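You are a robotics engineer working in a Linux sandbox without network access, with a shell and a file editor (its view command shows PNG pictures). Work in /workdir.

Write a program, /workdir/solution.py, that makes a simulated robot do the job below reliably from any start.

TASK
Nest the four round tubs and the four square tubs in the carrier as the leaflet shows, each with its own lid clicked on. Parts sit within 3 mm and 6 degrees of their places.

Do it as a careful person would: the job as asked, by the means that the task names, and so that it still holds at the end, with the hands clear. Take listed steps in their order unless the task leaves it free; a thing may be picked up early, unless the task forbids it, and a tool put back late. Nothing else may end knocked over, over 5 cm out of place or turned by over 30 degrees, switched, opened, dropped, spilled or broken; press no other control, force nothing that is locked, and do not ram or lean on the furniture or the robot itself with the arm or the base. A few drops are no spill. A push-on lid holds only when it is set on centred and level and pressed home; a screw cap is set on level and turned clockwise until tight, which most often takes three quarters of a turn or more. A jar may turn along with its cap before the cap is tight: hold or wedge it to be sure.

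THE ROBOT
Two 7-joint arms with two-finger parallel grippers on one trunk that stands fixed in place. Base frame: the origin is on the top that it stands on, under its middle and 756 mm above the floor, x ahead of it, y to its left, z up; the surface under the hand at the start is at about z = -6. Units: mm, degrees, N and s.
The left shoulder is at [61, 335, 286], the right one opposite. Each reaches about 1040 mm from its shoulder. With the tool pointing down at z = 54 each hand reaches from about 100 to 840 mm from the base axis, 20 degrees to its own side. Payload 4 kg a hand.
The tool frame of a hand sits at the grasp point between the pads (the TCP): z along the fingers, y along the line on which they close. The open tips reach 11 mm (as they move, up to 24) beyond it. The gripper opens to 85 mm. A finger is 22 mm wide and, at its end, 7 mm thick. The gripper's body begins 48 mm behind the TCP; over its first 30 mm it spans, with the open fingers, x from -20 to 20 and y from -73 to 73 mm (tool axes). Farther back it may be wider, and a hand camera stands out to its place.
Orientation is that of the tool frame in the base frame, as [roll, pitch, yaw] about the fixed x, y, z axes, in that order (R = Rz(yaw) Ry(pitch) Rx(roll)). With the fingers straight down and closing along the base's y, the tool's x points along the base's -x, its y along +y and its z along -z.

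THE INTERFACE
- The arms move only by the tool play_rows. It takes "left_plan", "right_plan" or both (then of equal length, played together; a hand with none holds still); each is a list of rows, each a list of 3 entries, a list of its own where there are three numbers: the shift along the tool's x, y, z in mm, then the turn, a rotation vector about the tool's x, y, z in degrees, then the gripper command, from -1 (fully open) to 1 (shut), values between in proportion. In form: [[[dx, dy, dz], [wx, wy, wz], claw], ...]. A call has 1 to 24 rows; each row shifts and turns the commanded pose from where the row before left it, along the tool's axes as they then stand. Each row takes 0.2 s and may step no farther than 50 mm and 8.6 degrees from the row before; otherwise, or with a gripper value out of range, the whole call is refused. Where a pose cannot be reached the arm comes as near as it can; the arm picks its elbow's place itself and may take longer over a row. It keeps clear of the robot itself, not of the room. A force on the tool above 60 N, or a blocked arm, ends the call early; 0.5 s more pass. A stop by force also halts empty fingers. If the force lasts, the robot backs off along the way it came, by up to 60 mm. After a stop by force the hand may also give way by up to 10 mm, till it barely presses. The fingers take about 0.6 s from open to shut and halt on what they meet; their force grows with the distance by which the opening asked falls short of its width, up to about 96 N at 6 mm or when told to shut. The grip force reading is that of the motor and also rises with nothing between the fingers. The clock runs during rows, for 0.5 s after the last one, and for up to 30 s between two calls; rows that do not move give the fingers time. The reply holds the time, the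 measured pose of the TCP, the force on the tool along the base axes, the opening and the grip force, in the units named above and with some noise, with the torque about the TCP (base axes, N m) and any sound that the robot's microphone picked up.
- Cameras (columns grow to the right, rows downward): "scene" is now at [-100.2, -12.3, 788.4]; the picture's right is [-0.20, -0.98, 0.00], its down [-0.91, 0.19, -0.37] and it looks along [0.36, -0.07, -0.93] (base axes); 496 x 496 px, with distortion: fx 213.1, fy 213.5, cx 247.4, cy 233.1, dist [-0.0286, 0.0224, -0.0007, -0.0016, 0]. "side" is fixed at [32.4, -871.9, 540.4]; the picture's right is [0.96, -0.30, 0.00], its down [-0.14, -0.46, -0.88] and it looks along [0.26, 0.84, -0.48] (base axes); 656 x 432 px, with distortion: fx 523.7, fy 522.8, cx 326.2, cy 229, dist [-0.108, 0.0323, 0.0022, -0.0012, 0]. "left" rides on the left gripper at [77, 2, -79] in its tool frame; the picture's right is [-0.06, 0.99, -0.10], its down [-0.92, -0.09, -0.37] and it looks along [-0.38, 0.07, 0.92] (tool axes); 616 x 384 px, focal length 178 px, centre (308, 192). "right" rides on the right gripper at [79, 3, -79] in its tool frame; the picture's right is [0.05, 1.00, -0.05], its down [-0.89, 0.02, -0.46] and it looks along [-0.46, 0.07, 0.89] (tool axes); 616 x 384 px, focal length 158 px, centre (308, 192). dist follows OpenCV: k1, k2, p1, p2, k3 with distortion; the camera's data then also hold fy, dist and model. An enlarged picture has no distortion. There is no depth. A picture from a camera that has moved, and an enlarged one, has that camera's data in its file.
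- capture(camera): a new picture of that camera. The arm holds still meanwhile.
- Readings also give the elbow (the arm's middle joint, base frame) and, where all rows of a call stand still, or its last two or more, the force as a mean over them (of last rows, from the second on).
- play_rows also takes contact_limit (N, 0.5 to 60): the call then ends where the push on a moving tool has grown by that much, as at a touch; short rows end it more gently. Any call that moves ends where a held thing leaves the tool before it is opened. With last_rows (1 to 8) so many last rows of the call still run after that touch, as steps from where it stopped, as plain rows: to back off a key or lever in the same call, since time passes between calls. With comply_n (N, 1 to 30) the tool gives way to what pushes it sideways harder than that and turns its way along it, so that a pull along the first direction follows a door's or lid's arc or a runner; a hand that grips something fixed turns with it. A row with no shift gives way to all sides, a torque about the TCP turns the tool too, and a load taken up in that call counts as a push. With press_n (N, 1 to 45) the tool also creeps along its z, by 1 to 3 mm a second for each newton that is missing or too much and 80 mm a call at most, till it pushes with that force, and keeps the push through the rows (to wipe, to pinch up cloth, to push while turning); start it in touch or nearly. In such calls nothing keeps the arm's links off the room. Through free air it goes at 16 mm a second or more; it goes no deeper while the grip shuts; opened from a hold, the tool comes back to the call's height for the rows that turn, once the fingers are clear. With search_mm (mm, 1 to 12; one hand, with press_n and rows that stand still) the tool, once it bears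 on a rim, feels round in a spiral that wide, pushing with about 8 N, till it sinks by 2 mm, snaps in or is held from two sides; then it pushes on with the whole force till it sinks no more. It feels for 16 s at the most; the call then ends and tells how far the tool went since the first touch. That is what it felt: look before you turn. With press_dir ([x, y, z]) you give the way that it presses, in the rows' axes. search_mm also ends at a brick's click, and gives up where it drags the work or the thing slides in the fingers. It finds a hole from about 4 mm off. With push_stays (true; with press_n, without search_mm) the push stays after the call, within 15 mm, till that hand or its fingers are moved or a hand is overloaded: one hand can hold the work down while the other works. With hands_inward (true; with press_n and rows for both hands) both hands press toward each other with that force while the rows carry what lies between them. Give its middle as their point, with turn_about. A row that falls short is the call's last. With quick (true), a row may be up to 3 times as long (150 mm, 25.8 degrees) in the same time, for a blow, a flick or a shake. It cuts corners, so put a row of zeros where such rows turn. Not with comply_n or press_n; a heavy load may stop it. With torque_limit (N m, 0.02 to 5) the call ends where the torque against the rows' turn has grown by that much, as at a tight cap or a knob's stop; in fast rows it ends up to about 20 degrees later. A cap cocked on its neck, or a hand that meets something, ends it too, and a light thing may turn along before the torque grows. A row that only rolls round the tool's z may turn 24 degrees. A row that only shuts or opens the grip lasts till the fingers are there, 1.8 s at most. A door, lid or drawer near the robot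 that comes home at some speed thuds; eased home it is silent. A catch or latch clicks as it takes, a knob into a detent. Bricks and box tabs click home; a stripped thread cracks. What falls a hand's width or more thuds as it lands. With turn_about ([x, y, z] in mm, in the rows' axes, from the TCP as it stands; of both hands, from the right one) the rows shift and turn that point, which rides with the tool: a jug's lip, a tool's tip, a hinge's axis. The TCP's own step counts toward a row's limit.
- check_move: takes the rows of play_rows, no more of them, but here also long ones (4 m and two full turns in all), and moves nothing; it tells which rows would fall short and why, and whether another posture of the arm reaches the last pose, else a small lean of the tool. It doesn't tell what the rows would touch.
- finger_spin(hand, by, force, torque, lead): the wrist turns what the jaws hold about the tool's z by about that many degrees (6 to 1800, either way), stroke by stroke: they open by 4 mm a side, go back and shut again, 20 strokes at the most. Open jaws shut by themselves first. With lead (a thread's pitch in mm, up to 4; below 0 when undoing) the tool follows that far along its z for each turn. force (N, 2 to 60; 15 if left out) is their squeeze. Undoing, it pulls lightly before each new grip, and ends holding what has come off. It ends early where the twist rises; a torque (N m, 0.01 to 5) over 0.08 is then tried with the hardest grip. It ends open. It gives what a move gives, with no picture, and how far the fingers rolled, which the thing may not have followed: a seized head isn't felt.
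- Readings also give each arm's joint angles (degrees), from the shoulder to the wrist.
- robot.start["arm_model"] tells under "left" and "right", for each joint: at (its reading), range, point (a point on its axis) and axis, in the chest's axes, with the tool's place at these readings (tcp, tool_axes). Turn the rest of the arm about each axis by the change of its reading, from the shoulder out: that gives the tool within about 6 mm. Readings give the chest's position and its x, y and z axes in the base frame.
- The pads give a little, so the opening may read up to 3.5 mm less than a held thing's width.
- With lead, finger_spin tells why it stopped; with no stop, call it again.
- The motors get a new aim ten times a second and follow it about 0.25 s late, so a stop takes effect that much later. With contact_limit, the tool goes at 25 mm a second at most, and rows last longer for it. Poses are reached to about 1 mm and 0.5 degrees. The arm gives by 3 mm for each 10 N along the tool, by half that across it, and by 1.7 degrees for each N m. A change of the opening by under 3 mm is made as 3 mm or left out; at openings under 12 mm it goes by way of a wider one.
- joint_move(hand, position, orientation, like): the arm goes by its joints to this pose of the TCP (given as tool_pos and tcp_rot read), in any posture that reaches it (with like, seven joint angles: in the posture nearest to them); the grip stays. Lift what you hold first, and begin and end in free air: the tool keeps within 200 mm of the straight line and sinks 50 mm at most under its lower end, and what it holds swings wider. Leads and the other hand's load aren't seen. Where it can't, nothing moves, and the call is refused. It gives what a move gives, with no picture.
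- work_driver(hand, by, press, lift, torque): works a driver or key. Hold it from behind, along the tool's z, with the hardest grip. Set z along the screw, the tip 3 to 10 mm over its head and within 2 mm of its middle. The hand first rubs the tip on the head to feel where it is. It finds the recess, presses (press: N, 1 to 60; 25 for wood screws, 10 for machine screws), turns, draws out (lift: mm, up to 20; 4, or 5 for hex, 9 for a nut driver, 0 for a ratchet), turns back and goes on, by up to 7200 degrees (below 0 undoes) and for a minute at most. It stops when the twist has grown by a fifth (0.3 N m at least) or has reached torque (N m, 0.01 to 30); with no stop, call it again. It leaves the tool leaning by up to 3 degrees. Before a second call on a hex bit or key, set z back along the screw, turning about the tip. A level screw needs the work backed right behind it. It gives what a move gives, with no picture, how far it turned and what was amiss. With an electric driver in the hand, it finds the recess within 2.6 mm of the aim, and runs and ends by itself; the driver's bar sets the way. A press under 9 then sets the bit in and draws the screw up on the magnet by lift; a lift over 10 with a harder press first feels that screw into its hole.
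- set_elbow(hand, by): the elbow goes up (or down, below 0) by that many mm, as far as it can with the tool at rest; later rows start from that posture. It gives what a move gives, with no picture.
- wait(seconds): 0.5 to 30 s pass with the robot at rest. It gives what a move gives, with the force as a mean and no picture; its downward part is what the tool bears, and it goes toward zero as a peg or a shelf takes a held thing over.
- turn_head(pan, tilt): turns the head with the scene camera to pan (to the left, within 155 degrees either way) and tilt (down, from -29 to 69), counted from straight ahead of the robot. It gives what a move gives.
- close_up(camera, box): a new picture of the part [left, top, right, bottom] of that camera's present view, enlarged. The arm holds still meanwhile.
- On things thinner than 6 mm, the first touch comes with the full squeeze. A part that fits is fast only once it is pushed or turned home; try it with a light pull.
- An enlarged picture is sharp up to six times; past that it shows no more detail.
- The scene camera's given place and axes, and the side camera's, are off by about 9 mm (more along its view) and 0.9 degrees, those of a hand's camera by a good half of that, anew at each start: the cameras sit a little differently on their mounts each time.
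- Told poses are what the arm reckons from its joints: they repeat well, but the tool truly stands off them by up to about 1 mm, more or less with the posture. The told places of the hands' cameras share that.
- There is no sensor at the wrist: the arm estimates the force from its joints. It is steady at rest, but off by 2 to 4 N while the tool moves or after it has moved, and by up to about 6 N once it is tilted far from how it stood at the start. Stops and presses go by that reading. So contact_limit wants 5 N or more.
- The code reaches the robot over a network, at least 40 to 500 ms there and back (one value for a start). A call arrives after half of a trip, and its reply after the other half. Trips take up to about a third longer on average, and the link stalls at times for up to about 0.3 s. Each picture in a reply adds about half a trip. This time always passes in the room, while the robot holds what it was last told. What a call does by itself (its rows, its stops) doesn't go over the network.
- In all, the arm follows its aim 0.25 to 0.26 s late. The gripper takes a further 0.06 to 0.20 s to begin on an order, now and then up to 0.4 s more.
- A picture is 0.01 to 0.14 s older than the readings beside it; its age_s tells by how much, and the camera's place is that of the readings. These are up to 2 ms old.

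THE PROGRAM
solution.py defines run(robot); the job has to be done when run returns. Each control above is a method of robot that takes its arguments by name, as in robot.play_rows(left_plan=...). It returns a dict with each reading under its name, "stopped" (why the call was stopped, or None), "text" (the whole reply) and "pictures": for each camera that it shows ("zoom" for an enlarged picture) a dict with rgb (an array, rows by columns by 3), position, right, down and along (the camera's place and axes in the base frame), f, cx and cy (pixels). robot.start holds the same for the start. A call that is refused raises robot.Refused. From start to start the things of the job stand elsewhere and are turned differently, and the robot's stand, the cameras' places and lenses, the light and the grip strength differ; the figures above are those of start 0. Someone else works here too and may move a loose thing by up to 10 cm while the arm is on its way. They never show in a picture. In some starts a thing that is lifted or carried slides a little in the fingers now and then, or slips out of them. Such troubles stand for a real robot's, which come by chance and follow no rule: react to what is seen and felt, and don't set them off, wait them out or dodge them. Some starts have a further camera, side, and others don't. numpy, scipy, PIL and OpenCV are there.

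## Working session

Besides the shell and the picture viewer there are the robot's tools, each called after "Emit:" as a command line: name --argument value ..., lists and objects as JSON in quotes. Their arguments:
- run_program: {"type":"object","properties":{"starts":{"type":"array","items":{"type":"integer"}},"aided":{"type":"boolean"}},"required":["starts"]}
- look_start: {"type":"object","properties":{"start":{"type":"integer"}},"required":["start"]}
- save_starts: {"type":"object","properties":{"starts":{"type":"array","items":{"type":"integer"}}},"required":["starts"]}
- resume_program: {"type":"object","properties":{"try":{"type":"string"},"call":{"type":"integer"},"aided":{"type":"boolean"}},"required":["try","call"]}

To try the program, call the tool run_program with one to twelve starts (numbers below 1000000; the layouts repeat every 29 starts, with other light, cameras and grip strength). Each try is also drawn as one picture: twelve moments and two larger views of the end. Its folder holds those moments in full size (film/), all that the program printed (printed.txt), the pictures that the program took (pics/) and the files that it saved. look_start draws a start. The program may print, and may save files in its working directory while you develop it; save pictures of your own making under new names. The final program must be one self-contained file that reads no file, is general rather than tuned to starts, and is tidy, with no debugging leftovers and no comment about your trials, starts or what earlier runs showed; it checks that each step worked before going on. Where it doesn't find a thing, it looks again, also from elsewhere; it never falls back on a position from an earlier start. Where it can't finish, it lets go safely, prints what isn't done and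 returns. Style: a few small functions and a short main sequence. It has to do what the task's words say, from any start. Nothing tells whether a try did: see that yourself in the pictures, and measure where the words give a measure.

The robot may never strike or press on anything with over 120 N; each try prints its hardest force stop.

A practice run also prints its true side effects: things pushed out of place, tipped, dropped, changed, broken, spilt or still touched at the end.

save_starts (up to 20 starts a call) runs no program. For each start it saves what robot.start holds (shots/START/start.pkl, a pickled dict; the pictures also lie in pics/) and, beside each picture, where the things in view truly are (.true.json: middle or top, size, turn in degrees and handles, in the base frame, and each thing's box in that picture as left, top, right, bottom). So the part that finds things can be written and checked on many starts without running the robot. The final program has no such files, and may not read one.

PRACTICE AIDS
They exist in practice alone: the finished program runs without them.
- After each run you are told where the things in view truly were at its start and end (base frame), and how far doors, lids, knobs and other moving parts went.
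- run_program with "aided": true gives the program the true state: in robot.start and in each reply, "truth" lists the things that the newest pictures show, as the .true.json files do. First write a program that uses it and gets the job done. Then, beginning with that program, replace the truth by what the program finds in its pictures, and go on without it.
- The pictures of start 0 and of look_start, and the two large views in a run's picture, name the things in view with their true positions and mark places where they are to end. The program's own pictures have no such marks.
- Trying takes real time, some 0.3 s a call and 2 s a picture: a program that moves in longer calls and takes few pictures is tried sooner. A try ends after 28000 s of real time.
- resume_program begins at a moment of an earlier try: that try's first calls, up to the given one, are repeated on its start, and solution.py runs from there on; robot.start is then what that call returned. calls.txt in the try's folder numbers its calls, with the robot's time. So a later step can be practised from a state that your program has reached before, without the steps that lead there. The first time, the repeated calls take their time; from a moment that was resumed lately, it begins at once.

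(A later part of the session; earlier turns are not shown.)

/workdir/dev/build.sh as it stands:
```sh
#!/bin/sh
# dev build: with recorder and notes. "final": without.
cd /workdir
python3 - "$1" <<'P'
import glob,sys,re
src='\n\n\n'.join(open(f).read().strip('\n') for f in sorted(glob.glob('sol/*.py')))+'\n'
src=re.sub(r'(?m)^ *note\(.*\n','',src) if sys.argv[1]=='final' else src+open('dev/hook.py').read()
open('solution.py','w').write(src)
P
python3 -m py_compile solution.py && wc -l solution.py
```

```bash
cd /workdir && dev/build.sh final && python3 dev/lint.py; awk 'length>120' solution.py | wc -l; grep -n "note(" solution.py | head; wc -l solution.py; sed -n 1,420p solution.py
```

```text
1570 solution.py
unused local search score
unused local search score
unused arg contours eye
unused arg is_held_at width
unused arg bite_at lean
0
1570 solution.py
"""Nest two sets of four tubs in their carrier and click their lids on, in the leaflet's order.

Tubs are held from the inside, since no finger fits between two nested walls; lids are held by
their knobs. Every place comes from fitting the parts' outlines to the hand cameras' pictures.
Units are mm, degrees and N. Poses are 4 x 4 matrices in the robot's base frame.
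"""
import itertools
import re
from contextlib import suppress
from typing import NamedTuple, Optional

import cv2
import numpy as np
from scipy.ndimage import gaussian_filter1d
from scipy.optimize import least_squares
from scipy.spatial.transform import Rotation

UP = np.array([0.0, 0.0, 1.0])


class Trouble(Exception):
    """A step did not work out, and may be tried again."""


class NoHold(Trouble):
    """The fingers have met nothing."""


class Failure(Exception):
    """The job can't be finished."""


# ---------------------------------------------------------------- poses

def shift(x, y, z):
    pose = np.eye(4)
    pose[:3, 3] = x, y, z
    return pose


def turn(x=0.0, y=0.0, z=0.0):
    """The pose of a rotation vector."""
    pose = np.eye(4)
    pose[:3, :3] = cv2.Rodrigues(np.radians([x, y, z]))[0]
    return pose


def turn_of(pose):
    return Rotation.from_matrix(pose[:3, :3]).as_rotvec(degrees=True)


def inverse(pose):
    return np.linalg.inv(pose)


def apply(pose, points):
    return np.asarray(points) @ pose[:3, :3].T + pose[:3, 3]


def upright(x, y, z, yaw):
    return shift(x, y, z) @ turn(z=yaw)


def levelled(pose):
    return upright(*pose[:3, 3], yaw_of(pose))


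def at_height(pose, z):
    return shift(0, 0, z - pose[2, 3]) @ pose


def between(a, b, share):
    """The pose that share of the way from one pose to another."""
    return shift(*(b - a)[:3, 3] * share) @ a @ turn(*turn_of(inverse(a) @ b) * share)


def stages(a, b, step):
    """Poses from one to another, no more than `step` and 8 degrees apart."""
    way = inverse(a) @ b
    count = int(max(np.linalg.norm(way[:3, 3]) / step, np.linalg.norm(turn_of(way)) / 8)) + 1
    return [between(a, b, stage / count) for stage in range(1, count + 1)]


def yaw_of(pose):
    return np.degrees(np.arctan2(pose[1, 0], pose[0, 0]))


def tilt_of(pose):
    return np.degrees(np.arccos(np.clip(pose[2, 2], -1, 1)))


def apart(a, b):
    """The level distance between two poses."""
    return np.linalg.norm(a[:2, 3] - b[:2, 3])


def wrap(angle, period=360.0):
    return (angle + period / 2) % period - period / 2


def unit(vector):
    return vector / (np.linalg.norm(vector, axis=-1, keepdims=True) + 1e-12)


def tool_pose(point, heading, lean=0.0, beyond=0.0):
    """Fingers down, camera toward `heading`, leaning about the jaws' line, with `point` that far beyond the TCP."""
    return upright(*point, heading) @ turn(x=180) @ turn(y=lean) @ shift(0, 0, -beyond)


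# ---------------------------------------------------------------- the things of the job

SIZES = ("large", "medium", "small", "tiny")
LARGE, SMALL, TINY = 0, 2, 3
HUES = {"purple": 266, "teal": 178, "orange": 23, "yellow": 45}
KNOB, SKIRT = 16.0, 10.3
WIDEST = 85.0
PAD_THICK, PAD_WIDE = 7.0, 22.0
BACK_THICK, BACK_WIDE = 13.5, 13.0  # a finger with the block on its back
LINK_WIDE = 26.0
LINK_PROFILE = (22.8, 29.8, 37.8, 45.0), (42.8, 45.2, 56.0, 64.0)  # how far the links stand out, at what height


def outline(half_x, half_y, corner, count):
    """Points evenly spread round a rounded rectangle or circle, and their outward normals."""
    angles = np.concatenate([np.radians(90 * k + np.linspace(0, 90, 24)) for k in range(4)] + [[0]])
    normals = np.stack([np.cos(angles), np.sin(angles), 0 * angles], 1)
    quadrants = np.repeat([[1, 1, 0], [-1, 1, 0], [-1, -1, 0], [1, -1, 0], [1, 1, 0]], [24, 24, 24, 24, 1], 0)
    points = quadrants * [half_x - corner, half_y - corner, 0] + corner * normals
    length = np.append(0, np.cumsum(np.linalg.norm(np.diff(points, axis=0), axis=1)))
    stops = (np.arange(count) + 0.5) / count * length[-1]
    points, normals = (np.stack([np.interp(stops, length, v) for v in a.T], 1) for a in (points, normals))
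    return points, unit(normals)


def silhouette(top, normals, eye, drop):
    """The outline of a wall that hangs from `top`: its foot where it faces the eye, else its top."""
    return top - UP * drop * (np.sum((eye - top) * normals, axis=1, keepdims=True) > 0)


class Contour(NamedTuple):
    """A line on a thing: a narrow stripe of a tone, or an edge where the tone ends along `normals`."""
    points: np.ndarray
    normals: np.ndarray
    tone: str = "bright"
    stripe: bool = False


class Thing:
    """Measures are nominal and go with `scale`. The origin is the middle of the foot."""
    scale = 1.0
    pose = colour = None

    @property
    def top(self):
        return apply(self.pose, self.height * self.scale * UP)

    def contours_from(self, view, pose, count):
        eye = apply(inverse(pose), view.pose[:3, 3]) / self.scale
        return self.contours(eye, count)


class Carrier(Thing):
    name, period, radius, height = "carrier", 360, 125.0, 24.0
    well_offset = 58.0
    covered = 0  # -1 or 1 while a tub hides the end at -x or +x

    def contours(self, eye, count):
        points, normals = outline(114, 57, 7.5, count)
        shown = points[:, 0] * self.covered < 10
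        found = [Contour(points[shown] + self.height * UP, normals[shown])]
        for middle, corner in ((-self.well_offset, 42.55), (self.well_offset, 6.1)):
            if middle * self.covered <= 0:
                points, normals = outline(42.55, 42.55, corner, count // 2)
                found.append(Contour(silhouette(points + [middle, 0, 23.4], -normals, eye, 14.7), -normals))
        return found

    def floor(self, square):
        return np.array([self.well_offset * (1 if square else -1), 0, 4.8])

    def well(self, square):
        return self.pose @ shift(*self.scale * self.floor(square))


class Laden(Carrier):
    """The carrier together with the outermost part of each nest."""

    def __init__(self, carrier, outermost):
        self.scale, self.outermost = carrier.scale, outermost

    def contours(self, eye, count):
        edge, *wells = super().contours(eye, count)
        found = [edge] + [wells[square] for square in (False, True) if square not in self.outermost]
        for square, part in self.outermost.items():
            foot = self.floor(square) + part.rise * UP
            found += [line._replace(points=line.points + foot) for line in part.contours(eye - foot, count // 2)]
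        return found


class Part(Thing):
    """`rise` is its place's height over the well's floor; `holding` and `loose` are openings of the jaws."""

    def __init__(self, level, square, kind, half):
        self.level, self.square, self.half, self.colour = level, square, half, list(HUES)[level]
        self.name = f"{SIZES[level]} {'square' if square else 'round'} {kind}"
        self.period, self.radius = (90, 1.33 * half) if square else (0, half)

    def ring(self, half, corner, count):
        return outline(half, half, corner if self.square else half, count)

    def headings(self, pose):
        """The hand's headings in which the fingers fit."""
        return yaw_of(pose) + np.arange(0, 360, self.period or 15)

    def turned_like(self, pose, like):
        """Of the poses that the part's symmetry makes the same, the one nearest to `like` in its turn."""
        gap = yaw_of(like) - yaw_of(pose)
        return pose @ turn(z=gap - (wrap(gap, 90) if self.square else 0))

    def grip(self, pose, heading, lean=0.0):
        """Where the tool is when it holds the part."""
        middle, beyond = (self.height * self.scale - 4) * UP, tip_beyond(self.holding) + 4 - self.bite_at(lean)
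        return pose @ tool_pose(middle, heading - yaw_of(pose), lean, beyond)


class Tub(Part):
    def __init__(self, level, square):
        super().__init__(level, square, "tub", 44.0 - 8 * level)
        self.tub, self.height, self.rise = self, 84.5 - 19.5 * level, 3.0 * level
        self.core = np.zeros(2)  # from its axis to the common middle of itself and what it contains

    def contours(self, eye, count):
        rim, normals = self.ring(self.half - 1, 4.4, count)
        return [Contour(rim + self.height * UP, normals, "bright", True),
                Contour(rim + 0.9 * normals + (self.height - 8.9) * UP, normals, self.colour, True)]

    def room(self, width):
        """How far from the axis something that wide can go before it meets the wall."""
        inner = (self.half - 2.5) * self.scale
        return inner if self.square else np.sqrt(inner ** 2 - width ** 2 / 4)

    def bite_at(self, lean):
        return 14 + 0.1 * abs(lean)

    @property
    def touching(self):
        """The opening at which the fingers' backs meet the wall."""
        return 2 * (self.room(BACK_WIDE) - BACK_THICK) - 0.3

    @property
    def holding(self):
        return max(self.touching + 3.8, 8.0)

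    @property
    def loose(self):
        return max(self.touching - 7.4, 0.0)

    def is_held_at(self, width):
        """The jaws open against the wall as if it weren't there, so their width tells nothing."""
        return True


class Nested(Tub):
    """A tub in its nest, from straight above. Unless its level faces catch the light, its band is all that shows."""

    def __init__(self, tub, glinting):
        super().__init__(tub.level, tub.square)
        self.scale, self.glinting = tub.scale, glinting

    def contours(self, eye, count):
        rim, band = super().contours(eye, count)
        points, normals = self.ring(self.half - 4.05, 0.5, count)
        glint = Contour(points + 3 * UP, normals) if self.level == TINY else rim
        return [band, glint if self.glinting else band._replace(tone="dark")]


class Lid(Part):
    height, skirt_top = 21.7, SKIRT
    holding, loose = 7.0, 26.0

    def __init__(self, tub):
        super().__init__(tub.level, tub.square, "lid", tub.half + 2.25)
        self.tub, self.rise = tub, tub.rise + tub.height - 6.7

    def contours(self, eye, count):
        points, normals = self.ring(self.half, 7.9, count)
        near, drop = (self.skirt_top, SKIRT) if eye[2] > self.skirt_top else (self.skirt_top - SKIRT, -SKIRT)
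        return [Contour(silhouette(points + near * UP, normals, eye, drop), normals, self.colour)]

    def bite_at(self, lean):
        return min(8.0 if self.level == TINY else 9.5, 10.5 * self.scale - 0.19 * abs(lean))

    def is_held_at(self, width):
        return abs(width - KNOB * self.scale) < 3.5


class Overturned(Lid):
    """A lid with its hollow side up. It is held by its skirt: from within if it is large or walled in."""
    skirt_top = Lid.height

    def __init__(self, lid, walled_in):
        super().__init__(lid.tub)
        self.scale, self.pose = lid.scale, lid.pose @ shift(0, 0, (SKIRT - self.height) * lid.scale)
        if self.level == LARGE or walled_in:
            self.touching = 2 * (self.tub.room(PAD_WIDE) + 2.7 - PAD_THICK)
            self.holding, self.loose, self.bite = self.touching + 8, self.touching - 10, 6.0
        else:
            self.touching = 2 * self.half * self.scale
            self.holding, self.loose, self.bite = self.touching - 14, min(self.touching + 12, WIDEST), 9.0

    def bite_at(self, lean):
        return self.bite

    def is_held_at(self, width):
        return width > self.touching - 7


# ---------------------------------------------------------------- pictures

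def offset(values):
    """The pose of three shifts and a rotation vector."""
    return shift(*values[:3]) @ turn(*values[3:6])


class View:
    """A picture with its camera."""

    def __init__(self, picture, error=(0, 0, 0, 0, 0, 0)):
        self.rgb = picture["rgb"]
        self.focal, self.centre = picture["f"], np.array([picture["cx"], picture["cy"]])
        self.size = np.array(self.rgb.shape[1::-1])
        self.told = shift(*picture["position"])
        self.told[:3, :3] = np.transpose([picture["right"], picture["down"], picture["along"]])
        self.pose = self.told @ offset(error)
        self.channels = {}

    def depth(self, points):
        return np.maximum((points - self.pose[:3, 3]) @ self.pose[:3, 2], 1.0)

    def project(self, points):
        across = (points - self.pose[:3, 3]) @ self.pose[:3, :2]
        return self.centre + self.focal * across / self.depth(points)[..., None]

    def slide(self, pose, height, point):
        """The pose at another height that keeps a point of it on the same line of sight."""
        sight = self.pose[:3, 3] - apply(pose, point)
        return shift(*sight * (height - pose[2, 3]) / sight[2]) @ pose

    def box(self, centre, radius):
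        """The part of the picture, in the picture's proportions, that shows a level disc."""
        angles = np.radians(np.arange(0, 360, 15))
        ring = np.stack([np.cos(angles), np.sin(angles), 0 * angles], 1)
        pixels = np.clip(self.project(centre + radius * ring), 0, self.size)
        low, high = pixels.min(0), pixels.max(0)
        half = self.size / 2 * max(1 / 6, *((high - low) / self.size))
        middle = np.clip((low + high) / 2, half, self.size - half)
        return [int(round(v)) for v in (*(middle - half), *(middle + half))]

    def channel(self, tone):
        """Brightness or darkness against the surroundings, or the amount of a colour once the cast is taken out."""
        if tone not in self.channels:
            rgb = cv2.GaussianBlur(self.rgb.astype(np.float32), (0, 0), 0.7)
            grey = rgb.mean(2)
            if tone in HUES:
                lit = rgb[grey >= np.percentile(grey, 40)][::7] + 1
                rgb = rgb / np.median(lit / lit.mean(1, keepdims=True), axis=0) / np.median(lit)
                angles = np.radians(np.array([0, 120, 240]) - HUES[tone])
                image = np.maximum(rgb @ np.cos(angles) - 0.7 * abs(rgb @ np.sin(angles)), -0.05)
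            else:
                image = (grey if tone == "bright" else -grey) / (cv2.blur(cv2.blur(grey, (41, 41)), (41, 41)) + 10)
            self.channels[tone] = image.astype(np.float32)
        return self.channels[tone]

    def sample(self, tone, points, blur):
        """A channel at a grid of points, blurred by so many mm; NaN outside the picture."""
        sigma = blur * self.focal / np.median(self.depth(points))
        image = cv2.GaussianBlur(self.channel(tone), (0, 0), min(sigma, 8))
        pixels = (self.project(points) - 0.5).astype(np.float32)
        return cv2.remap(image, pixels, None, cv2.INTER_LINEAR, borderValue=np.nan)


def evidence(contour, contrast):
    """Contrast squashed to -1..1, so that a long faint line outweighs a short strong one."""
    usual = (0.02 if contour.stripe else 0.08) if contour.tone in HUES else (0.03 if contour.stripe else 0.15)
    contrast = np.nan_to_num(contrast)
    return np.maximum(contrast / (abs(contrast) + usual), 0 if contour.stripe else -0.3)


def contrast_maps(view, contour, grid, cell):
    """For 24 directions, how much each cell of a level grid looks like the contour."""
    image = view.sample(contour.tone, grid, max(0.5, 0.5 * cell))
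    pixel = np.median(view.depth(grid)) / view.focal
    gap = max(2.2, 1.6 * cell, 2 * pixel) / cell
    beside = [cv2.warpAffine(image, np.array([[1, 0, -gap * np.cos(a)], [0, 1, -gap * np.sin(a)]]),
                             image.shape[::-1], borderValue=np.nan) for a in np.radians(np.arange(0, 360, 15))]
    if contour.stripe:
        return 2 * [evidence(contour, image - np.maximum(beside[k], beside[k - 12])) for k in range(12)]
    return [evidence(contour, beside[k - 12] - beside[k]) for k in range(24)]


def colour_fit(view, thing, places):
    """From 0.5 to 1, how well the colour about each place suits a lid, which is coloured, or a tub, which is clear."""
    if thing.colour is None:
        return 1.0
    colour = view.sample(thing.colour, places + (thing.height - 12) * UP, 0.3 * thing.half)
    coloured = np.clip(np.nan_to_num(colour) / 0.08 - 0.7, 0, 1)
    return 0.5 + 0.5 * (coloured if isinstance(thing, Lid) else 1 - coloured)


def search(view, thing, guess, radius, cell, swing=180.0):
    """The best upright pose at the guess's height, within `radius` and `swing` of it, and its score."""
    step = np.degrees(2.2 * cell / thing.radius)
    steps = int(min(swing, thing.period / 2) / step + 0.5)
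    yaws = yaw_of(guess) + step * np.arange(-steps, steps + 1)
    inner, border = int(radius / cell), int(1.05 * thing.radius * thing.scale / cell) + 4
    ticks = cell * np.arange(-inner - border, inner + border + 1)
    grid = np.stack(np.meshgrid(ticks, ticks, [0.0]), -1)[:, :, 0] + guess[:3, 3]
    size = 2 * inner + 1
    scores, votes = np.zeros((len(yaws), size, size), np.float32), 0
    for contour in thing.contours_from(view, guess, 48):
        maps = contrast_maps(view, contour, grid + contour.points[:, 2].mean() * thing.scale * UP, cell)
```

```bash
cd /workdir && sed -n 420,820p solution.py
```

```text
        maps = contrast_maps(view, contour, grid + contour.points[:, 2].mean() * thing.scale * UP, cell)
        votes += len(contour.points)
        for score, yaw in zip(scores, yaws):
            cells = np.rint(apply(turn(z=yaw), contour.points) * thing.scale / cell).astype(int) + border
            ways = np.rint((np.degrees(np.arctan2(contour.normals[:, 1], contour.normals[:, 0])) + yaw) / 15)
            for (column, row, _), way in zip(cells, ways.astype(int) % 24):
                score += maps[way][row:row + size, column:column + size]
    grid = grid[border:-border, border:-border]
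    scores *= colour_fit(view, thing, grid) / votes
    best, row, column = np.unravel_index(scores.argmax(), scores.shape)
    return upright(*grid[row, column], yaws[best]), scores.max()


def best_of(finds):
    return max(finds, key=lambda found: found[1])


def search_any_size(view, thing, guess, *limits):
    """Like `search`, for a thing whose apparent size is in doubt: it is tried nearer and farther."""
    sight = view.pose[:3, 3] - guess[:3, 3]
    shares = np.arange(-0.15, 0.16, 0.03)
    return best_of(search(view, thing, shift(*sight * share) @ guess, *limits) for share in shares)


class Sighting:
    """Where one view shows a thing's contours, looked for within `reach` of where a pose puts them."""

    def __init__(self, view, thing, pose, reach):
        self.view, self.thing = view, thing
        found = [self.trace(contour, pose, reach) for contour in thing.contours_from(view, pose, 120)]
        self.points, self.pixels, self.across, self.weights = (np.concatenate(a) for a in zip(*found))

    def trace(self, contour, pose, reach):
        view, points = self.view, apply(pose, contour.points * self.thing.scale)
        pixels = view.project(points)
        outward, along = (view.project(points + v @ pose[:3, :3].T) - pixels
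                          for v in (contour.normals, np.cross(UP, contour.normals)))
        across = unit(along[:, ::-1] * [1, -1])
        across *= np.sign(np.sum(across * outward, axis=1, keepdims=True))
        per_mm = (view.focal / view.depth(points))[:, None]
        offsets = np.arange(-reach - 3, reach + 3.01, 0.1)
        lines = pixels[:, None] + (across * per_mm)[:, None] * offsets[:, None]
        profile = np.mean([cv2.remap(view.channel(contour.tone), (lines + t * along[:, None] - 0.5).astype(np.float32),
                                     None, cv2.INTER_LINEAR, borderValue=np.nan) for t in (-1, -0.5, 0, 0.5, 1)], 0)
        if contour.stripe:
            contrast = -200 * gaussian_filter1d(profile, 10, order=2, truncate=5, mode="nearest")
        else:
            sigma = max(4.0, 1.5 * reach, 10 / per_mm.mean())
            contrast = -3.5 * sigma * gaussian_filter1d(profile, sigma, order=1, mode="nearest")
        contrast = np.nan_to_num(contrast[:, 30:-30])
        peaks = (contrast > np.roll(contrast, 1, 1)) & (contrast >= np.roll(contrast, -1, 1))
        peaks[:, [0, -1]] = False
        strength = np.maximum(evidence(contour, contrast), 0) * peaks
        best = (strength * (1 - 0.5 * (offsets[30:-30] / reach) ** 2)).argmax(1)
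        rows = np.arange(len(best))
        return contour.points, lines[rows, best + 30], across / per_mm, strength[rows, best]

    def gaps(self, pose):
        pixels = self.view.project(apply(pose, self.points * self.thing.scale))
        return np.sum((pixels - self.pixels) * self.across, axis=1)

    def misfit(self, pose, tolerance):
        """Residuals for least squares, in which far-off points count little."""
        gaps = self.gaps(pose) / tolerance
        return self.weights * np.sign(gaps) * np.sqrt(np.log1p(gaps ** 2))

    def support(self, pose):
        return np.mean(self.weights * (abs(self.gaps(pose)) < 0.6))


# Doubts about a guessed pose: three shifts and three turns.
AT_ITS_HEIGHT = (20, 20, 0.01, 0.01, 0.01, 20)
NEAR_ITS_HEIGHT = (20, 20, 0.8, 0.01, 0.01, 20)
AT_ANY_HEIGHT = (20, 20, 20, 0.01, 0.01, 20)
ABOUT_LEVEL = (20, 20, 20, 5, 5, 20)
ANY_WAY = (20, 20, 20, 20, 20, 20)


def refine(views, thing, guess, doubt, reaches=(2.0, 1.2)):
    """The pose near the guess that fits the contours best, and its support from 0 to 1."""
    values = np.zeros(6)
    doubt = np.array(doubt, float) * [1, 1, 1, 1, 1, 1 if thing.period else 0]

    def misfit(trial):
        return np.concatenate([s.misfit(guess @ offset(trial * doubt), reach / 4) for s in sightings] + [trial])

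    for reach in reaches:
        sightings = [Sighting(view, thing, guess @ offset(values * doubt), reach) for view in views]
        values = least_squares(misfit, values, method="lm", max_nfev=150, ftol=1e-4).x
    pose = guess @ offset(values * doubt)
    return pose, np.mean([s.support(pose) for s in sightings])


def find(view, thing, guess, radius, doubt=AT_ITS_HEIGHT, swing=180.0):
    """The thing's pose within `radius` of the guess, and its support."""
    cell = np.clip(radius / 20, 0.7, 1.5)
    return refine([view], thing, search(view, thing, guess, radius, cell, swing)[0], doubt)


def measure(view, thing, guess, radius, swing=180.0):
    """Like `find`, for a close view. Reflections and other walls offer wrong outlines, so several fits compete."""
    starts = [search(view, thing, shift(0, 0, z) @ levelled(guess), radius, 0.7, swing)[0]
              for z in (-4.5, -1.5, 1.5, 4.5)]
    return best_of(refine([view], thing, start, AT_ANY_HEIGHT) for start in [guess] + starts)


def find_loose(view, part, guess, radius):
    """Like `find`, for a part that stands alone and must not be taken for its tub or lid."""
    pose, support = find(view, part, guess, radius, NEAR_ITS_HEIGHT)
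    return pose, support * colour_fit(view, part, pose[None, None, :3, 3]).item()


def find_fallen(views, lid, guess, radius):
    """Like `find`, for a lid that may lie aslant on other things. It takes several views to tell which way."""
    level = search_any_size(views[0], lid, levelled(guess), radius, 2.5)[0]
    starts = [level @ turn(*slant) for slant in [np.zeros(3), *25 * outline(1, 1, 1, 6)[1]]]
    starts = [guess] + [refine(views[:1], lid, start, ANY_WAY, (7.0, 4.0, 2.0))[0] for start in starts]
    pose, support = best_of(refine(views, lid, start, ANY_WAY, (7.0, 4.0, 2.0, 1.2)) for start in starts)
    return best_of([(pose, support - 0.04), refine(views, lid, levelled(pose), AT_ANY_HEIGHT)])


def calibrate(views, carrier, leeway):
    """From views of the carrier, how a hand camera sits off its told place. Corrects the carrier's pose and scale."""
    guess, scale, values = carrier.pose, carrier.scale, np.zeros(13)
    doubt = np.concatenate([[6, 6, 10, 0.6, 0.6, 0.6], leeway])

    def adopt(trial):
        trial = trial * doubt
        for view in views:
            view.pose = view.told @ offset(trial)
        carrier.pose, carrier.scale = guess @ offset(trial[6:]), scale + trial[12]

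    def misfit(trial):
        adopt(trial)
        return np.concatenate([s.misfit(carrier.pose, tolerance) for s in sightings] + [trial])

    starts = [refine([view], carrier, search_any_size(view, carrier, guess, 50, 3.0, 8)[0], ABOUT_LEVEL, (5, 2))[0]
              for view in views]
    for tolerance in (3.0, 0.6, 0.3):
        sightings = [Sighting(view, carrier, start, 1.5) for view, start in zip(views, starts)]
        values = least_squares(misfit, values, method="lm", max_nfev=400, ftol=1e-5).x
        adopt(values)
        starts = [carrier.pose] * len(views)
    return (values * doubt)[:6], np.mean([s.support(carrier.pose) for s in sightings])


# ---------------------------------------------------------------- arms

CAMERA_OUT = 78.0  # from the tool's axis to the hand camera
TOUCH, HARDEST_PRESS = 6.0, 44.0
GIVE_OUTWARD = 0.24  # for each mm that the arm gives upward


def tip_beyond(opening):
    """How far the finger tips reach beyond the TCP: they swing on links of 57.5 mm."""
    return np.sqrt(57.5 ** 2 - (opening / 2 - 5.5) ** 2) - 33.0


class Arm:
    def __init__(self, robot, name):
        self.robot, self.name = robot, name
        model = robot.start["arm_model"][name]
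        joints = np.array(model["point"])
        self.shoulder = np.append(joints[0, :2], joints[1, 2]) + robot.start["chest position"]
        self.posts = [np.array(each["point"][0][:2]) for each in robot.start["arm_model"].values()] + [np.zeros(2)]
        self.upper_arm = np.linalg.norm(joints[3] - joints[1])
        self.forearm = np.linalg.norm(joints[5] - joints[3])
        self.hand = np.linalg.norm(model["tcp"] - joints[5])
        self.swing_sense = model["axis"][0][2]
        self.clicked = False
        self.balked = []  # goals that it did not get to
        self.load = self.held = None  # the part in the fingers, and its pose in the tool's frame
        self.read(robot.start)
        self.opening = min(self.width, WIDEST)
        picture = robot.capture(camera=name)["pictures"][name]
        self.lens = View(picture)
        self.told_mount = inverse(self.pose) @ self.lens.told
        self.camera_error = np.zeros(6)
        self.squint = 0.0  # how far off the jaws' middle the camera sees what they hold

    def read(self, reply):
        self.pose = shift(*reply[self.name + "_tool_pos"])
        self.pose[:3, :3] = Rotation.from_euler("xyz", reply[self.name + "_tcp_rot"], degrees=True).as_matrix()
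        self.width = reply[self.name + "_gripper_width"]
        self.elbow = np.array(reply[self.name + "_elbow"])
        self.joints = reply[self.name + "_joint angles"]
        self.push = reply[self.name + "_wrist_force"][2]

    # what the arm can reach

    def wrist(self, pose):
        return pose[:3, 3] - self.hand * pose[:3, 2] - self.shoulder

    def forearm_in_tool(self, pose):
        """The forearm's direction in the tool's axes, with the elbow up."""
        wrist = self.wrist(pose)
        span = np.linalg.norm(wrist)
        along = np.clip((span ** 2 + self.forearm ** 2 - self.upper_arm ** 2) / (2 * span * self.forearm), -1, 1)
        upward = unit(UP - wrist * wrist[2] / span ** 2)
        return (along * wrist / span - np.sqrt(1 - along ** 2) * upward) @ pose[:3, :3]

    def twist(self, pose):
        forearm = self.forearm_in_tool(pose)
        return np.degrees(np.arctan2(forearm[1], forearm[0]))

    def reaches(self, pose, spare=0.0):
        span = np.linalg.norm(self.wrist(pose))
        bend = np.degrees(np.arccos(self.forearm_in_tool(pose)[2]))
        return (248 + spare < span < 729 - spare and 8 < bend < 114
                and abs(self.twist(pose)) < 165 - 3 * spare and abs(self.bearing(pose[:3, 3])) < 130)

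    def bearing(self, point):
        return np.degrees(np.arctan2(point[1] - self.shoulder[1], point[0] - self.shoulder[0]))

    def rest(self, bearing):
        """A pose high up and close to the arm's own column."""
        return tool_pose(apply(upright(*self.shoulder[:2], 0, bearing), [260, 0, 330]), bearing)

    def within_reach(self, pose):
        """The pose, shifted level as far as the arm's length and the robot's own posts demand."""
        for _ in range(2):
            for post, (out, least) in itertools.product(self.posts, ((0, 135), (CAMERA_OUT, 105))):
                away = apply(pose, [out, 0, 0])[:2] - post
                pose = shift(*unit(away) * max(least - np.linalg.norm(away), 0), 0) @ pose
            wrist = self.wrist(pose)
            radius = np.linalg.norm(wrist[:2])
            least = np.sqrt(max(250 ** 2 - wrist[2] ** 2, 200 ** 2))
            most = np.sqrt(728 ** 2 - wrist[2] ** 2)
            pose = shift(*wrist[:2] * (np.clip(radius, least, most) / radius - 1), 0) @ pose
        return pose

    # moving

    def play(self, steps, **options):
        """Plays steps (poses, each in the frame of the one before) and gives the last reply."""
        claw = float(np.clip(1 - 2 * self.opening / WIDEST, -1, 1))
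        rows = [[step[:3, 3].tolist(), turn_of(step).tolist(), claw] for step in steps]
        for first in range(0, len(rows), 24):
            reply = self.robot.play_rows(**{self.name + "_plan": rows[first:first + 24]}, **options)
            self.read(reply)
            self.clicked |= bool(re.search("heard:.*(snap|click)", reply["text"]))
            self.mind_load(reply)
            if reply["stopped"]:
                break
        return reply

    def mind_load(self, reply):
        """Keeps the load's pose up to date, and notices when it is lost."""
        if self.load:
            if "left the tool" in reply["text"] or not self.load.is_held_at(self.width):
                self.load = None
                raise Trouble("it slipped out of the fingers")
            self.load.pose = self.pose @ self.held

    def follow(self, path, **options):
        path = [self.pose] + list(path)
        return self.play([inverse(a) @ b for a, b in zip(path, path[1:])], **options)

    def line(self, goal, step=40.0, **options):
        return self.follow(stages(self.pose, goal, step), **options)

    def miss(self, goal):
        """How far the tool is from a pose. A millimetre of height or a degree counts as half a millimetre."""
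        error = inverse(self.pose) @ goal
        return max(apart(self.pose, goal), np.linalg.norm(error[:3, 3]) / 2, np.linalg.norm(turn_of(error)) / 2)

    def settle(self, goal, within=0.4):
        """Goes to a pose and corrects; very short moves overshoot, so they are asked for by half."""
        for _ in range(7):
            share = 1.0 if self.miss(goal) > 1.4 else 0.5
            if self.miss(goal) <= within or "out of reach" in self.line(between(self.pose, goal, share))["text"]:
                break
        if self.miss(goal) > within + 1.5:
            self.balked.append(goal)
            raise Trouble(f"the {self.name} hand does not get to its place")

    def lower(self, goal, step=5.0):
        """Goes down to a pose, but stops at a touch. Gives the way that is left."""
        stopped = self.line(goal, step, contact_limit=TOUCH)["stopped"]
        return (inverse(self.pose) @ goal)[2, 3] if stopped else 0.0

    def feel_down(self, goal, step=5.0):
        """Like `lower`, but tries twice: a single stop may be noise in the force reading."""
        left = self.lower(goal, step)
        return self.lower(goal, step) if left > 1.5 else left

    def lower_freely(self, goal):
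        """Goes down to a pose that ought to be free."""
        if self.feel_down(goal) > 1.5:
            self.balked.append(goal)
            raise Trouble(f"something is in the {self.name} hand's way")

    def press_until_click(self, lowest):
        """Pushes down harder and harder, as long as the tool stays above a height, then eases off.

        Under load the arm gives way outward, which would drag the work along: the steps make up for it.
        """
        start, free = self.pose, self.push
        way = GIVE_OUTWARD * unit((self.shoulder - start[:3, 3]) * [1, 1, 0]) - UP
        asked = np.zeros(3)
        while not self.clicked and self.push - free < HARDEST_PRESS and self.pose[2, 3] > lowest and asked[2] > -50:
            step = 3.0 * way + 0.5 * (start - self.pose)[:3, 3] * [1, 1, 0]
            if self.play([shift(*step @ start[:3, :3])])["stopped"]:
                return
            asked += step
        eased = np.append(asked[:2], asked[2] - (self.pose - start)[2, 3])
        self.play([shift(*-eased / 2 @ start[:3, :3])] * 2)

    def lift(self, height, step=10.0):
        self.line(shift(0, 0, height) @ self.pose, step)

    def rise(self, height):
        for _ in range(3):
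            if self.pose[2, 3] < height - 3:
                self.line(self.within_reach(at_height(self.pose, height)), step=30.0)

    def route(self, goal, swing, count):
        """Poses on the way to a goal, with the tool swinging that far about the vertical."""
        way = goal[:3, 3] - self.pose[:3, 3]
        start = shift(*-self.pose[:3, 3]) @ self.pose
        lean = turn_of(inverse(turn(z=swing) @ start) @ goal)
        path = []
        for t in np.arange(1, count + 1) / count:
            t -= 0.06 * np.sin(2 * np.pi * t)
            place = self.pose[:3, 3] + way * t
            outward = (place - self.shoulder) * [1, 1, 0]
            place = place + unit(outward) * max(0.0, 200 - np.linalg.norm(outward)) * np.sin(np.pi * t)
            path.append(self.within_reach(upright(*place, swing * t) @ start @ turn(*lean * t)))
        return path

    def swing_to(self, goal):
        """Of the two ways round to the goal's heading, the one that keeps the wrist off its stop."""
        forearm = (self.wrist(self.pose) + self.shoulder - self.elbow) @ self.pose[:3, :3]
        now = np.degrees(np.arctan2(forearm[1], forearm[0]))
        short = wrap(yaw_of(goal) - yaw_of(self.pose))

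        def strain(swing):
            twists = [now] + [self.twist(pose) for pose in self.route(goal, swing, 12)]
            return abs(np.unwrap(twists, period=360)[-1]) + abs(swing) / 100
        return min((short, short - 360, short + 360), key=strain)

    def travel(self, goal, floor):
        """Goes to a pose: up, across with the TCP no lower than `floor`, and down, feeling its way below that."""
        over = at_height(goal, max(floor, goal[2, 3], self.pose[2, 3]))
        self.rise(over[2, 3])
        swing = self.swing_to(over)
        count = len(stages(self.pose, over, 32.0))
        path = [self.pose] + self.route(over, swing, max(count, int(abs(swing) / 5.6) + 1))
        stopped = self.follow(pose for a, b in zip(path, path[1:]) for pose in stages(a, b, 46.0))["stopped"]
        if stopped:
            self.balked.append(goal)
            raise Trouble(f"the {self.name} hand was {stopped}")
        if goal[2, 3] < floor - 10:
            self.settle(self.within_reach(at_height(goal, floor)), within=3.0)
            self.lower_freely(goal)
        self.settle(goal, within=3.0)

    @property
    def wound(self):
        """How far the upper arm has rolled about itself. It grows with use, and leads the shoulder to its stop."""
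        return abs(self.joints[2])

    def unwind(self):
        """With the hand at a rest, rolls the upper arm back, if there is room for that."""
        position = self.pose[:3, 3].tolist()
        angles = Rotation.from_matrix(self.pose[:3, :3]).as_euler("xyz", degrees=True).tolist()
        like = [float(self.swing_sense * self.bearing(position)), 0, 0, self.joints[3], 0, self.joints[5], 0]
        with suppress(self.robot.Refused):
            self.read(self.robot.joint_move(hand=self.name, position=position, orientation=angles, like=like))

    def jaws(self, opening):
        self.opening = max(opening, 0.0)
        return self.play([np.eye(4)])

    # looking

    @property
    def mount(self):
        return self.told_mount @ offset(self.camera_error)

    def look(self, centre=None, radius=0.0):
        """A picture of the hand camera, enlarged to a ball about `centre` if one is given."""
        if centre is None:
            return View(self.robot.capture(camera=self.name)["pictures"][self.name], self.camera_error)
        self.lens.pose = self.pose @ self.mount
        reply = self.robot.close_up(camera=self.name, box=self.lens.box(centre, radius))
        return View(reply["pictures"]["zoom"], self.camera_error)


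# ---------------------------------------------------------------- planning

HAND = np.array([[0, -32, -30, 18], [0, 32, -30, 18], [0, -48, -60, 25], [0, 48, -60, 25],
                 [0, 0, -130, 50], [0, 0, -230, 55], [88, 0, -79, 30]])  # balls: x, y, z, radius
COMPASS = outline(1, 1, 1, 16)[1]
LEANS = (0, 6, -6, 12, -12, 18, -18, 25, -25, 32, -32)
HOVER = 50.0  # the hand takes a last look from this far above its grip
RELAY = 15.0  # the cost of setting a part down on the way
ELBOW_ROOM = 260.0


class Move(NamedTuple):
```

```bash
cd /workdir && sed -n 820,1200p solution.py
```

```text
class Move(NamedTuple):
    """One way to carry a part: to its nest, or to a spot from which the other arm gets it there."""
    cost: float
    arm: Arm
    lean: float
    take_heading: float
    put_heading: float
    spot: Optional[np.ndarray]


class Bench:
    """The arms, the things of the job, and the room between them."""

    def __init__(self, robot):
        self.arms = [Arm(robot, name) for name in ("left", "right")]
        self.carrier = Carrier()
        self.tubs = [Tub(level, square) for level in range(4) for square in (False, True)]
        self.parts = self.tubs + [Lid(tub) for tub in reversed(self.tubs)]
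        self.nested, self.done = [], []
        self.spots = {}
        self.table, self.tray = -5.0, 16.0
        self.extents = np.full(len(COMPASS), np.inf)

    def other(self, arm):
        return self.arms[arm is self.arms[0]]

    def standing(self):
        """The parts that stand in the open, as far as they are found."""
        hidden = [arm.load for arm in self.arms] + [part for part in self.nested if part.level != LARGE]
        return [part for part in self.parts if part.pose is not None and part not in hidden]

    def walls_around(self, pose, part=None):
        """The nested large tub that stands about a pose, unless it is the part itself."""
        return next((tub for tub in self.tubs[:2]
                     if tub is not part and tub in self.nested and apart(tub.pose, pose) < 22), None)

    def mark_work_area(self):
        """Where the parts stand there is room to set them down; beyond the outermost, other things may stand."""
        self.spots = {part: at_height(part.pose, self.tray) for part in self.parts}
        self.extents = np.max([COMPASS @ part.top + part.radius for part in self.standing()], axis=0)

    def place_of(self, part):
        """Where a part belongs: a large tub in its well, a loose lid on its tub, the rest in the large tub's middle."""
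        outer = self.tubs[part.square]
        if part is outer:
            return self.carrier.well(part.square)
        if isinstance(part, Lid) and part not in self.nested:
            return part.tub.pose @ shift(0, 0, (part.rise - part.tub.rise) * part.scale)
        return shift(*-part.tub.core, part.rise * part.scale) @ outer.pose

    def cruise(self, load=None):
        """The TCP's height at which the fingers and their load pass over everything of the job."""
        return self.table + 112 * self.carrier.scale + 40 + (load.height * load.scale - 8 if load else 0)

    def over_nest(self, arm, pose, heading, lean, load):
        """The hand's pose, and its cost, from which the camera sees all of a nest past the load.

        With the heading in which the hand works there, what is left of the camera's error cancels out.
        """
        height = max(self.table + (205 if load and load.level == LARGE else 180), self.cruise(load))
        best, least = self.vantage(arm, pose[:3, 3], height, [heading], lean=lean)
        for swing in (40, -40, 80, -80):
            if least > 3 + abs(swing) / 40:
                turned, cost = self.vantage(arm, pose[:3, 3], height, [heading + swing], lean=lean)
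                best, least = min((best, least), (turned, cost + 3 + abs(swing) / 40), key=lambda option: option[1])
        return best, least

    def awkwardness(self, arm, pose, near=None):
        """The cost of a pose of the hand; infinite if out of reach or in collision. Things at `near` are left out."""
        if not arm.reaches(pose):
            return np.inf
        balls, radii = apply(pose, HAND[:, :3]), HAND[:, 3]
        pillars = np.array([[*post, np.inf, 72] for post in arm.posts]
                           + [[*part.top, part.radius * part.scale] for part in self.standing()
                              if near is None or apart(part.pose, near) > 22])
        sideways = np.linalg.norm(balls[:, None, :2] - pillars[:, :2], axis=2) - pillars[:, 3]
        gaps = np.hypot(np.maximum(sideways, 0), np.maximum(balls[:, 2:] - pillars[:, 2], 0)).min(1) - radii
        gaps = np.minimum(gaps, balls[:, 2] - radii - self.tray)
        if gaps.min() < 2:
            return np.inf
        outside = (balls @ COMPASS.T - self.extents).max(1) + radii
        exposure = np.maximum(np.minimum(2 * outside, 250) - (balls[:, 2] - radii - self.table), 0).max()
        doubt = sum(600 / (30 + apart(pose, goal) + np.linalg.norm(turn_of(inverse(pose) @ goal)))
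                    for goal in arm.balked)
        return max(30 - gaps.min(), 0) / 5 + exposure / 15 + (arm.twist(pose) / 120) ** 4 + doubt

    def vantage(self, arm, point, height, headings, back=CAMERA_OUT, lean=0.0):
        """The best of the poses that have the camera above a point, and its cost."""
        options = []
        for heading in headings:
            wanted = tool_pose([*point[:2], height], heading) @ shift(-back, 0, 0) @ turn(y=lean)
            pose = arm.within_reach(wanted)
            options.append((pose, self.awkwardness(arm, pose) + (apart(pose, wanted) / 22) ** 2))
        return min(options, key=lambda option: option[1])

    def best_heading(self, arm, part, pose, lean, in_nest=False):
        """The cost and the heading of the easiest way to hold a part at a pose."""
        def cost(heading):
            grip = part.grip(pose, heading, lean)
            above = shift(0, 0, 100 - part.rise if in_nest else HOVER) @ grip
            if not (arm.reaches(grip, spare=4) and arm.reaches(above, spare=2)):
                return np.inf
            total = self.awkwardness(arm, grip, pose)
            if self.walls_around(pose, part) and part.level != LARGE:
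                total += 180 - tilt_of(grip)
            if in_nest:
                total += self.over_nest(arm, pose, heading, lean, part)[1]
            return total
        return min((cost(heading), heading) for heading in part.headings(pose))

    def free_spots(self, part):
        """The places from which parts were taken and which have room for this one."""
        def need(other, owner):
            return part.scale * (part.half + other.half if owner is part else part.radius + other.radius + 4)

        others = [other for other in self.standing() if other is not part]
        return [spot for owner, spot in self.spots.items()
                if all(apart(spot, other.pose) > need(other, owner) for other in others)]

    def moves(self, part, start, spots):
        """All moves of a part from `start` to one of the spots; the spot None is its nest."""
        for arm, lean in itertools.product(self.arms, LEANS):
            taking, take_heading = self.best_heading(arm, part, start, lean)
            for spot in spots:
                if taking < np.inf and (spot is not None or lean == 0 or part is self.tubs[part.square]):
                    end = self.place_of(part) if spot is None else spot
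                    putting, put_heading = self.best_heading(arm, part, end, lean, spot is None)
                    cost = taking + putting + abs(lean) * (1.5 if spot is None else 0.5) + apart(start, end) / 200
                    yield Move(cost, arm, lean, take_heading, put_heading, spot)

    def plan(self, part):
        """The next move on the part's cheapest way to its nest, or None. What lies aslant is first set down level."""
        options = list(self.moves(part, part.pose, [None])) if tilt_of(part.pose) < 3 else []
        if all(move.cost > RELAY for move in options):
            for spot in sorted(self.free_spots(part), key=lambda spot: abs(spot[1, 3]))[:5]:
                onward = min((move.cost for move in self.moves(part, spot, [None])), default=np.inf)
                options += [move._replace(cost=move.cost + RELAY + onward)
                            for move in self.moves(part, part.pose, [spot])]
        return min((move for move in options if move.cost < np.inf), key=lambda move: move.cost, default=None)

    def stance(self, part):
        """The arm, lean and heading with which to get at a part in its nest; a hand that is near is preferred."""
        place, options = self.place_of(part), []
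        for arm, lean in itertools.product(self.arms, LEANS if part is self.tubs[part.square] else [0]):
            cost, heading = self.best_heading(arm, part, place, lean, in_nest=True)
            options.append((cost + 1.5 * abs(lean) + apart(arm.pose, place) / 20, arm, lean, heading))
        return min(options, key=lambda option: option[0])[1:]

    def make_room(self, arm, poses):
        """Swings the other arm outward until it is clear of this arm at these poses and between them."""
        idle = self.other(arm)
        reach = np.concatenate([np.linspace(a[:2, 3], b[:2, 3], 6) for a, b in zip([arm.pose] + poses, poses)])
        swept = np.linspace(arm.shoulder[:2], reach, 8).reshape(-1, 2)

        def gap(pose):
            hand = np.linspace(idle.shoulder[:2], apply(pose, [CAMERA_OUT, 0, 0])[:2], 6)[3:]
            return np.linalg.norm(np.vstack([hand, pose[:2, 3]])[:, None] - swept, axis=2).min()

        if gap(idle.pose) < ELBOW_ROOM:
            rests = [idle.rest(np.sign(idle.shoulder[1]) * bearing) for bearing in range(0, 91, 15)]
            rest = max(rests, key=lambda pose: min(gap(pose), ELBOW_ROOM + 20))
            if idle.miss(rest) > 10:
                idle.travel(rest, self.cruise())
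                idle.unwind()

    def go(self, arm, goal):
        self.make_room(arm, [goal])
        arm.travel(goal, self.cruise(arm.load))

    def rest_arms(self, *arms):
        for arm in arms:
            self.go(arm, arm.rest(0))
            arm.unwind()

    def limber_up(self, arm):
        """Unwinds an empty arm that needs it."""
        if arm.wound > 70:
            self.go(arm, arm.rest(arm.bearing(arm.pose[:3, 3])))
            arm.unwind()


# ---------------------------------------------------------------- finding things

ALL_ROUND = range(0, 360, 15)
CALIBRATION_STANCES = (-90, 260, 30), (-90, 160, 60), (0, 160, 0), (0, 160, 100), (90, 160, 60), (90, 260, 30)
INSPECTION_STANCES = (0, 180, 10), (-100, 180, -20), (100, 180, -20)
SEEN, GLIMPSED = 0.36, 0.27  # the support from which a fit counts: of a thing in the open, and of one partly hidden


class Lookout(Bench):
    """Keeps the things' poses up to date."""

    def find_carrier(self):
        """A rough pose of the carrier, from high up."""
        for bearing in (0, -35, 35):
            finds = []
            for arm in self.arms:
                self.go(arm, arm.rest(bearing))
                view = arm.look()
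                guess = upright(300, arm.pose[1, 3] / 2, self.table, 0)
                pose, score = search_any_size(view, self.carrier, guess, 300, 4.0)
                finds.append((view.slide(pose, self.table, np.zeros(3)), score))
            self.carrier.pose, score = best_of(finds)
            if score > 0.52:
                return
        raise Trouble("the carrier is not to be seen")

    def views_around(self, arm, centre, radius, stances, aside=0.0):
        """Pictures of a point. Each stance is the hand's turn, its height, and how far it stands back."""
        views = []
        for swing, height, back in stances:
            headings = arm.bearing(centre) + swing + np.arange(-15, 16, 15)
            pose, cost = self.vantage(arm, self.over_work(centre + aside), self.table + height, headings, back)
            if cost < np.inf:
                self.go(arm, pose)
                views.append(arm.look(centre, radius))
        return views

    def touch_carrier(self):
        """Feels the height of the bridge between the wells, and so the table's. Gives the arm that did it."""
        height = self.carrier.top[2] + tip_beyond(0)
        options = [(*self.vantage(arm, self.carrier.top, height + 35, ALL_ROUND, back=0), arm) for arm in self.arms]
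        pose, _, arm = min(options, key=lambda option: option[1] + apart(option[0], self.carrier.pose))
        self.go(arm, pose)
        if not arm.feel_down(at_height(pose, height - 25), step=2.0):
            raise Trouble("the carrier is not felt where it was seen")
        self.carrier.pose = shift(0, 0, arm.pose[2, 3] - height) @ self.carrier.pose
        arm.rise(arm.pose[2, 3] + 115)
        return arm

    def calibrate_cameras(self):
        """Measures the cameras' mounts, the things' scale and the table's height on the carrier."""
        self.carrier.scale = 1.0
        self.find_carrier()
        views = {}
        for arm in self.arms:
            views[arm] = self.views_around(arm, self.carrier.top, 145, CALIBRATION_STANCES)
            self.calibrate_camera(arm, views[arm], (30, 30, 5, 0.01, 0.01, 5, 0.05))
        feeler = self.touch_carrier()
        scale = np.mean([self.calibrate_camera(arm, views[arm], (5, 5, 0.1, 0.01, 0.01, 2, 0.02)) for arm in self.arms])
        before = self.carrier.pose
        self.see_carrier(feeler)
        if apart(self.carrier.pose, before) > 4:
            raise Trouble("the carrier has moved")
        for thing in [self.carrier] + self.parts:
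            thing.scale = scale
        self.table, self.tray = before[2, 3], before[2, 3] + 21

    def calibrate_camera(self, arm, views, leeway):
        error, support = calibrate(views, self.carrier, leeway)
        if support < SEEN:
            raise Trouble("the views of the carrier disagree")
        arm.camera_error = error
        return self.carrier.scale

    @property
    def middle(self):
        """About the middle of the work area: the carrier, with a tray to either side."""
        return np.clip(self.carrier.top, [270, -np.inf, -np.inf], [380, np.inf, np.inf])

    def over_work(self, point):
        """The nearest point within the work area. Walls may stand beyond it."""
        room = np.array([150, 400, np.inf])
        return np.clip(point, self.middle - room, self.middle + room)

    def viewpoint(self, point, height):
        """The arm that best gets its camera above a point, and its pose there."""
        options = [(np.inf, None, None)]
        for arm in self.arms:
            headings = arm.bearing(point) + np.arange(-90, 91, 30)
            pose, cost = self.vantage(arm, self.over_work(point), self.table + height, headings, back=50)
            options.append((cost + np.linalg.norm(point - arm.shoulder) / 50, arm, pose))
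        return min(options, key=lambda option: option[0])[1:]

    def look_down(self, point, height, radius):
        """A picture of a point's surroundings, or None if no hand gets there."""
        arm, pose = self.viewpoint(point, height)
        if arm:
            self.limber_up(arm)
            self.go(arm, pose)
            return arm.look(point + 30 * UP, radius)
        return None

    def overviews(self, station):
        """Pictures from above, beginning near a point: first of the work area, then of what lies around it."""
        near = [self.middle + [x, y, 0] for y in (-380, -200, 0, 200, 380) for x in (-90, 90)]
        far = [self.middle + [x, y, 0] for y in range(-570, 571, 190) for x in (-200, 0, 230)]
        for stations in (near, far):
            while stations:
                station = stations.pop(np.linalg.norm(np.array(stations) - station, axis=1).argmin())
                view = self.look_down(station, 270, 190)
                if view:
                    yield view, station

    def survey(self):
        """Finds every part on the trays."""
        best = dict.fromkeys(self.parts, 0.0)
        for count, (view, station) in enumerate(self.overviews(self.arms[1].shoulder), 1):
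            for part in self.parts:
                pose, support = find_loose(view, part, shift(*station[:2], self.tray), 170)
                if support > best[part]:
                    part.pose, best[part] = pose, support
            if count >= 10 and min(best.values()) > SEEN + 0.08:
                break
        missing = [part.name for part in self.parts if best[part] < SEEN]
        if missing:
            raise Trouble("not to be seen: " + ", ".join(missing))
        self.tray = np.median([tub.pose[2, 3] for tub in self.tubs])
        self.mark_work_area()

    def see_carrier(self, arm):
        self.carrier.covered = (self.tubs[1] in self.nested) - (self.tubs[0] in self.nested)
        pose, support = find(arm.look(self.carrier.top, 135), self.carrier, self.carrier.pose, 20, swing=4)
        if support < 0.25:
            raise Trouble("the carrier is not where it was")
        self.carrier.pose = pose

    def see_loose(self, arm, part):
        """Measures a part below the hand. Gives how far it is from where it was thought to be."""
        before, view = part.pose, arm.look(part.top, part.radius + 25)
        pose, support = measure(view, part, before, 14)
        if support < 0.3:
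            raise Trouble("it is not where it was")
        part.pose = part.turned_like(pose, before)
        return apart(pose, before)

    def in_view(self, part):
        """The nested parts that bear on a part's place, from the outside in."""
        things = [tub for tub in self.tubs[part.square::2] if tub.level <= part.level]
        if part in self.nested:
            things[-1] = part
        return [thing for thing in things if thing in self.nested]

    def find_nested(self, view, part, guess):
        """A part's pose in its nest, or None. A large one doesn't count if it rests too high or too low."""
        models = [part] if isinstance(part, Lid) else [Nested(part, glinting) for glinting in (True, False)]
        guess = at_height(levelled(guess), self.place_of(part)[2, 3])
        pose, support = best_of(measure(view, model, guess, 9, swing=20) for model in models)
        proud = pose[2, 3] - guess[2, 3]
        pose = view.slide(pose, guess[2, 3], (part.height - 8) * UP)
        enough = 0.3 if any(arm.load for arm in self.arms) else 0.38
        lowest, highest = (-3.0, 3.5) if part.level == LARGE else (-7.0, 7.0)
        return pose if support > enough and lowest < proud < highest else None

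    def see_nest(self, arm, part):
        """Measures what decides a part's place, and the part itself if it is there."""
        outer = self.tubs[part.square]
        if outer not in self.nested:
            self.see_carrier(arm)
            return
        view = arm.look(outer.top, outer.radius + 16)
        for thing in self.in_view(part):
            pose = self.find_nested(view, thing, thing.pose)
            if pose is None:
                raise Trouble(f"the {thing.name} is not seen in its nest")
            thing.pose = pose

    def check_nest(self, arm, part):
        """A last look past the load, to see that the nest is still there. The widest parts hide too much of it."""
        outer = self.tubs[part.square]
        if part.half < outer.half - 7:
            pose, support = find(arm.look(outer.top, outer.radius + 16), outer, outer.pose, 14, swing=4)
            if support < 0.18 or apart(pose, outer.pose) > 4:
                raise Trouble("the nest is not where it was")

    def see_held(self, arm):
        """Measures how the load sits in the fingers."""
        part, expected = arm.load, arm.pose @ arm.held
        view = arm.look(apply(expected, (part.height - 8) * UP), part.radius + 14)
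        slid, support = measure(view, part, expected, 10, swing=15)
        tilted, tilted_support = refine([view], part, slid, ABOUT_LEVEL, (4.0, 2.0, 1.2))
        pose, support = best_of([(slid, support), (tilted, tilted_support - 0.08)])
        if support < 0.25:
            arm.load = None
            raise Trouble("it is not in the fingers")
        if np.linalg.norm((pose - expected)[:3, 3]) < 2:
            pose = between(expected, pose, 0.5)
        arm.held = inverse(arm.pose) @ pose

    def seek_carrier(self):
        """Finds the carrier again, and with it all that is nested."""
```

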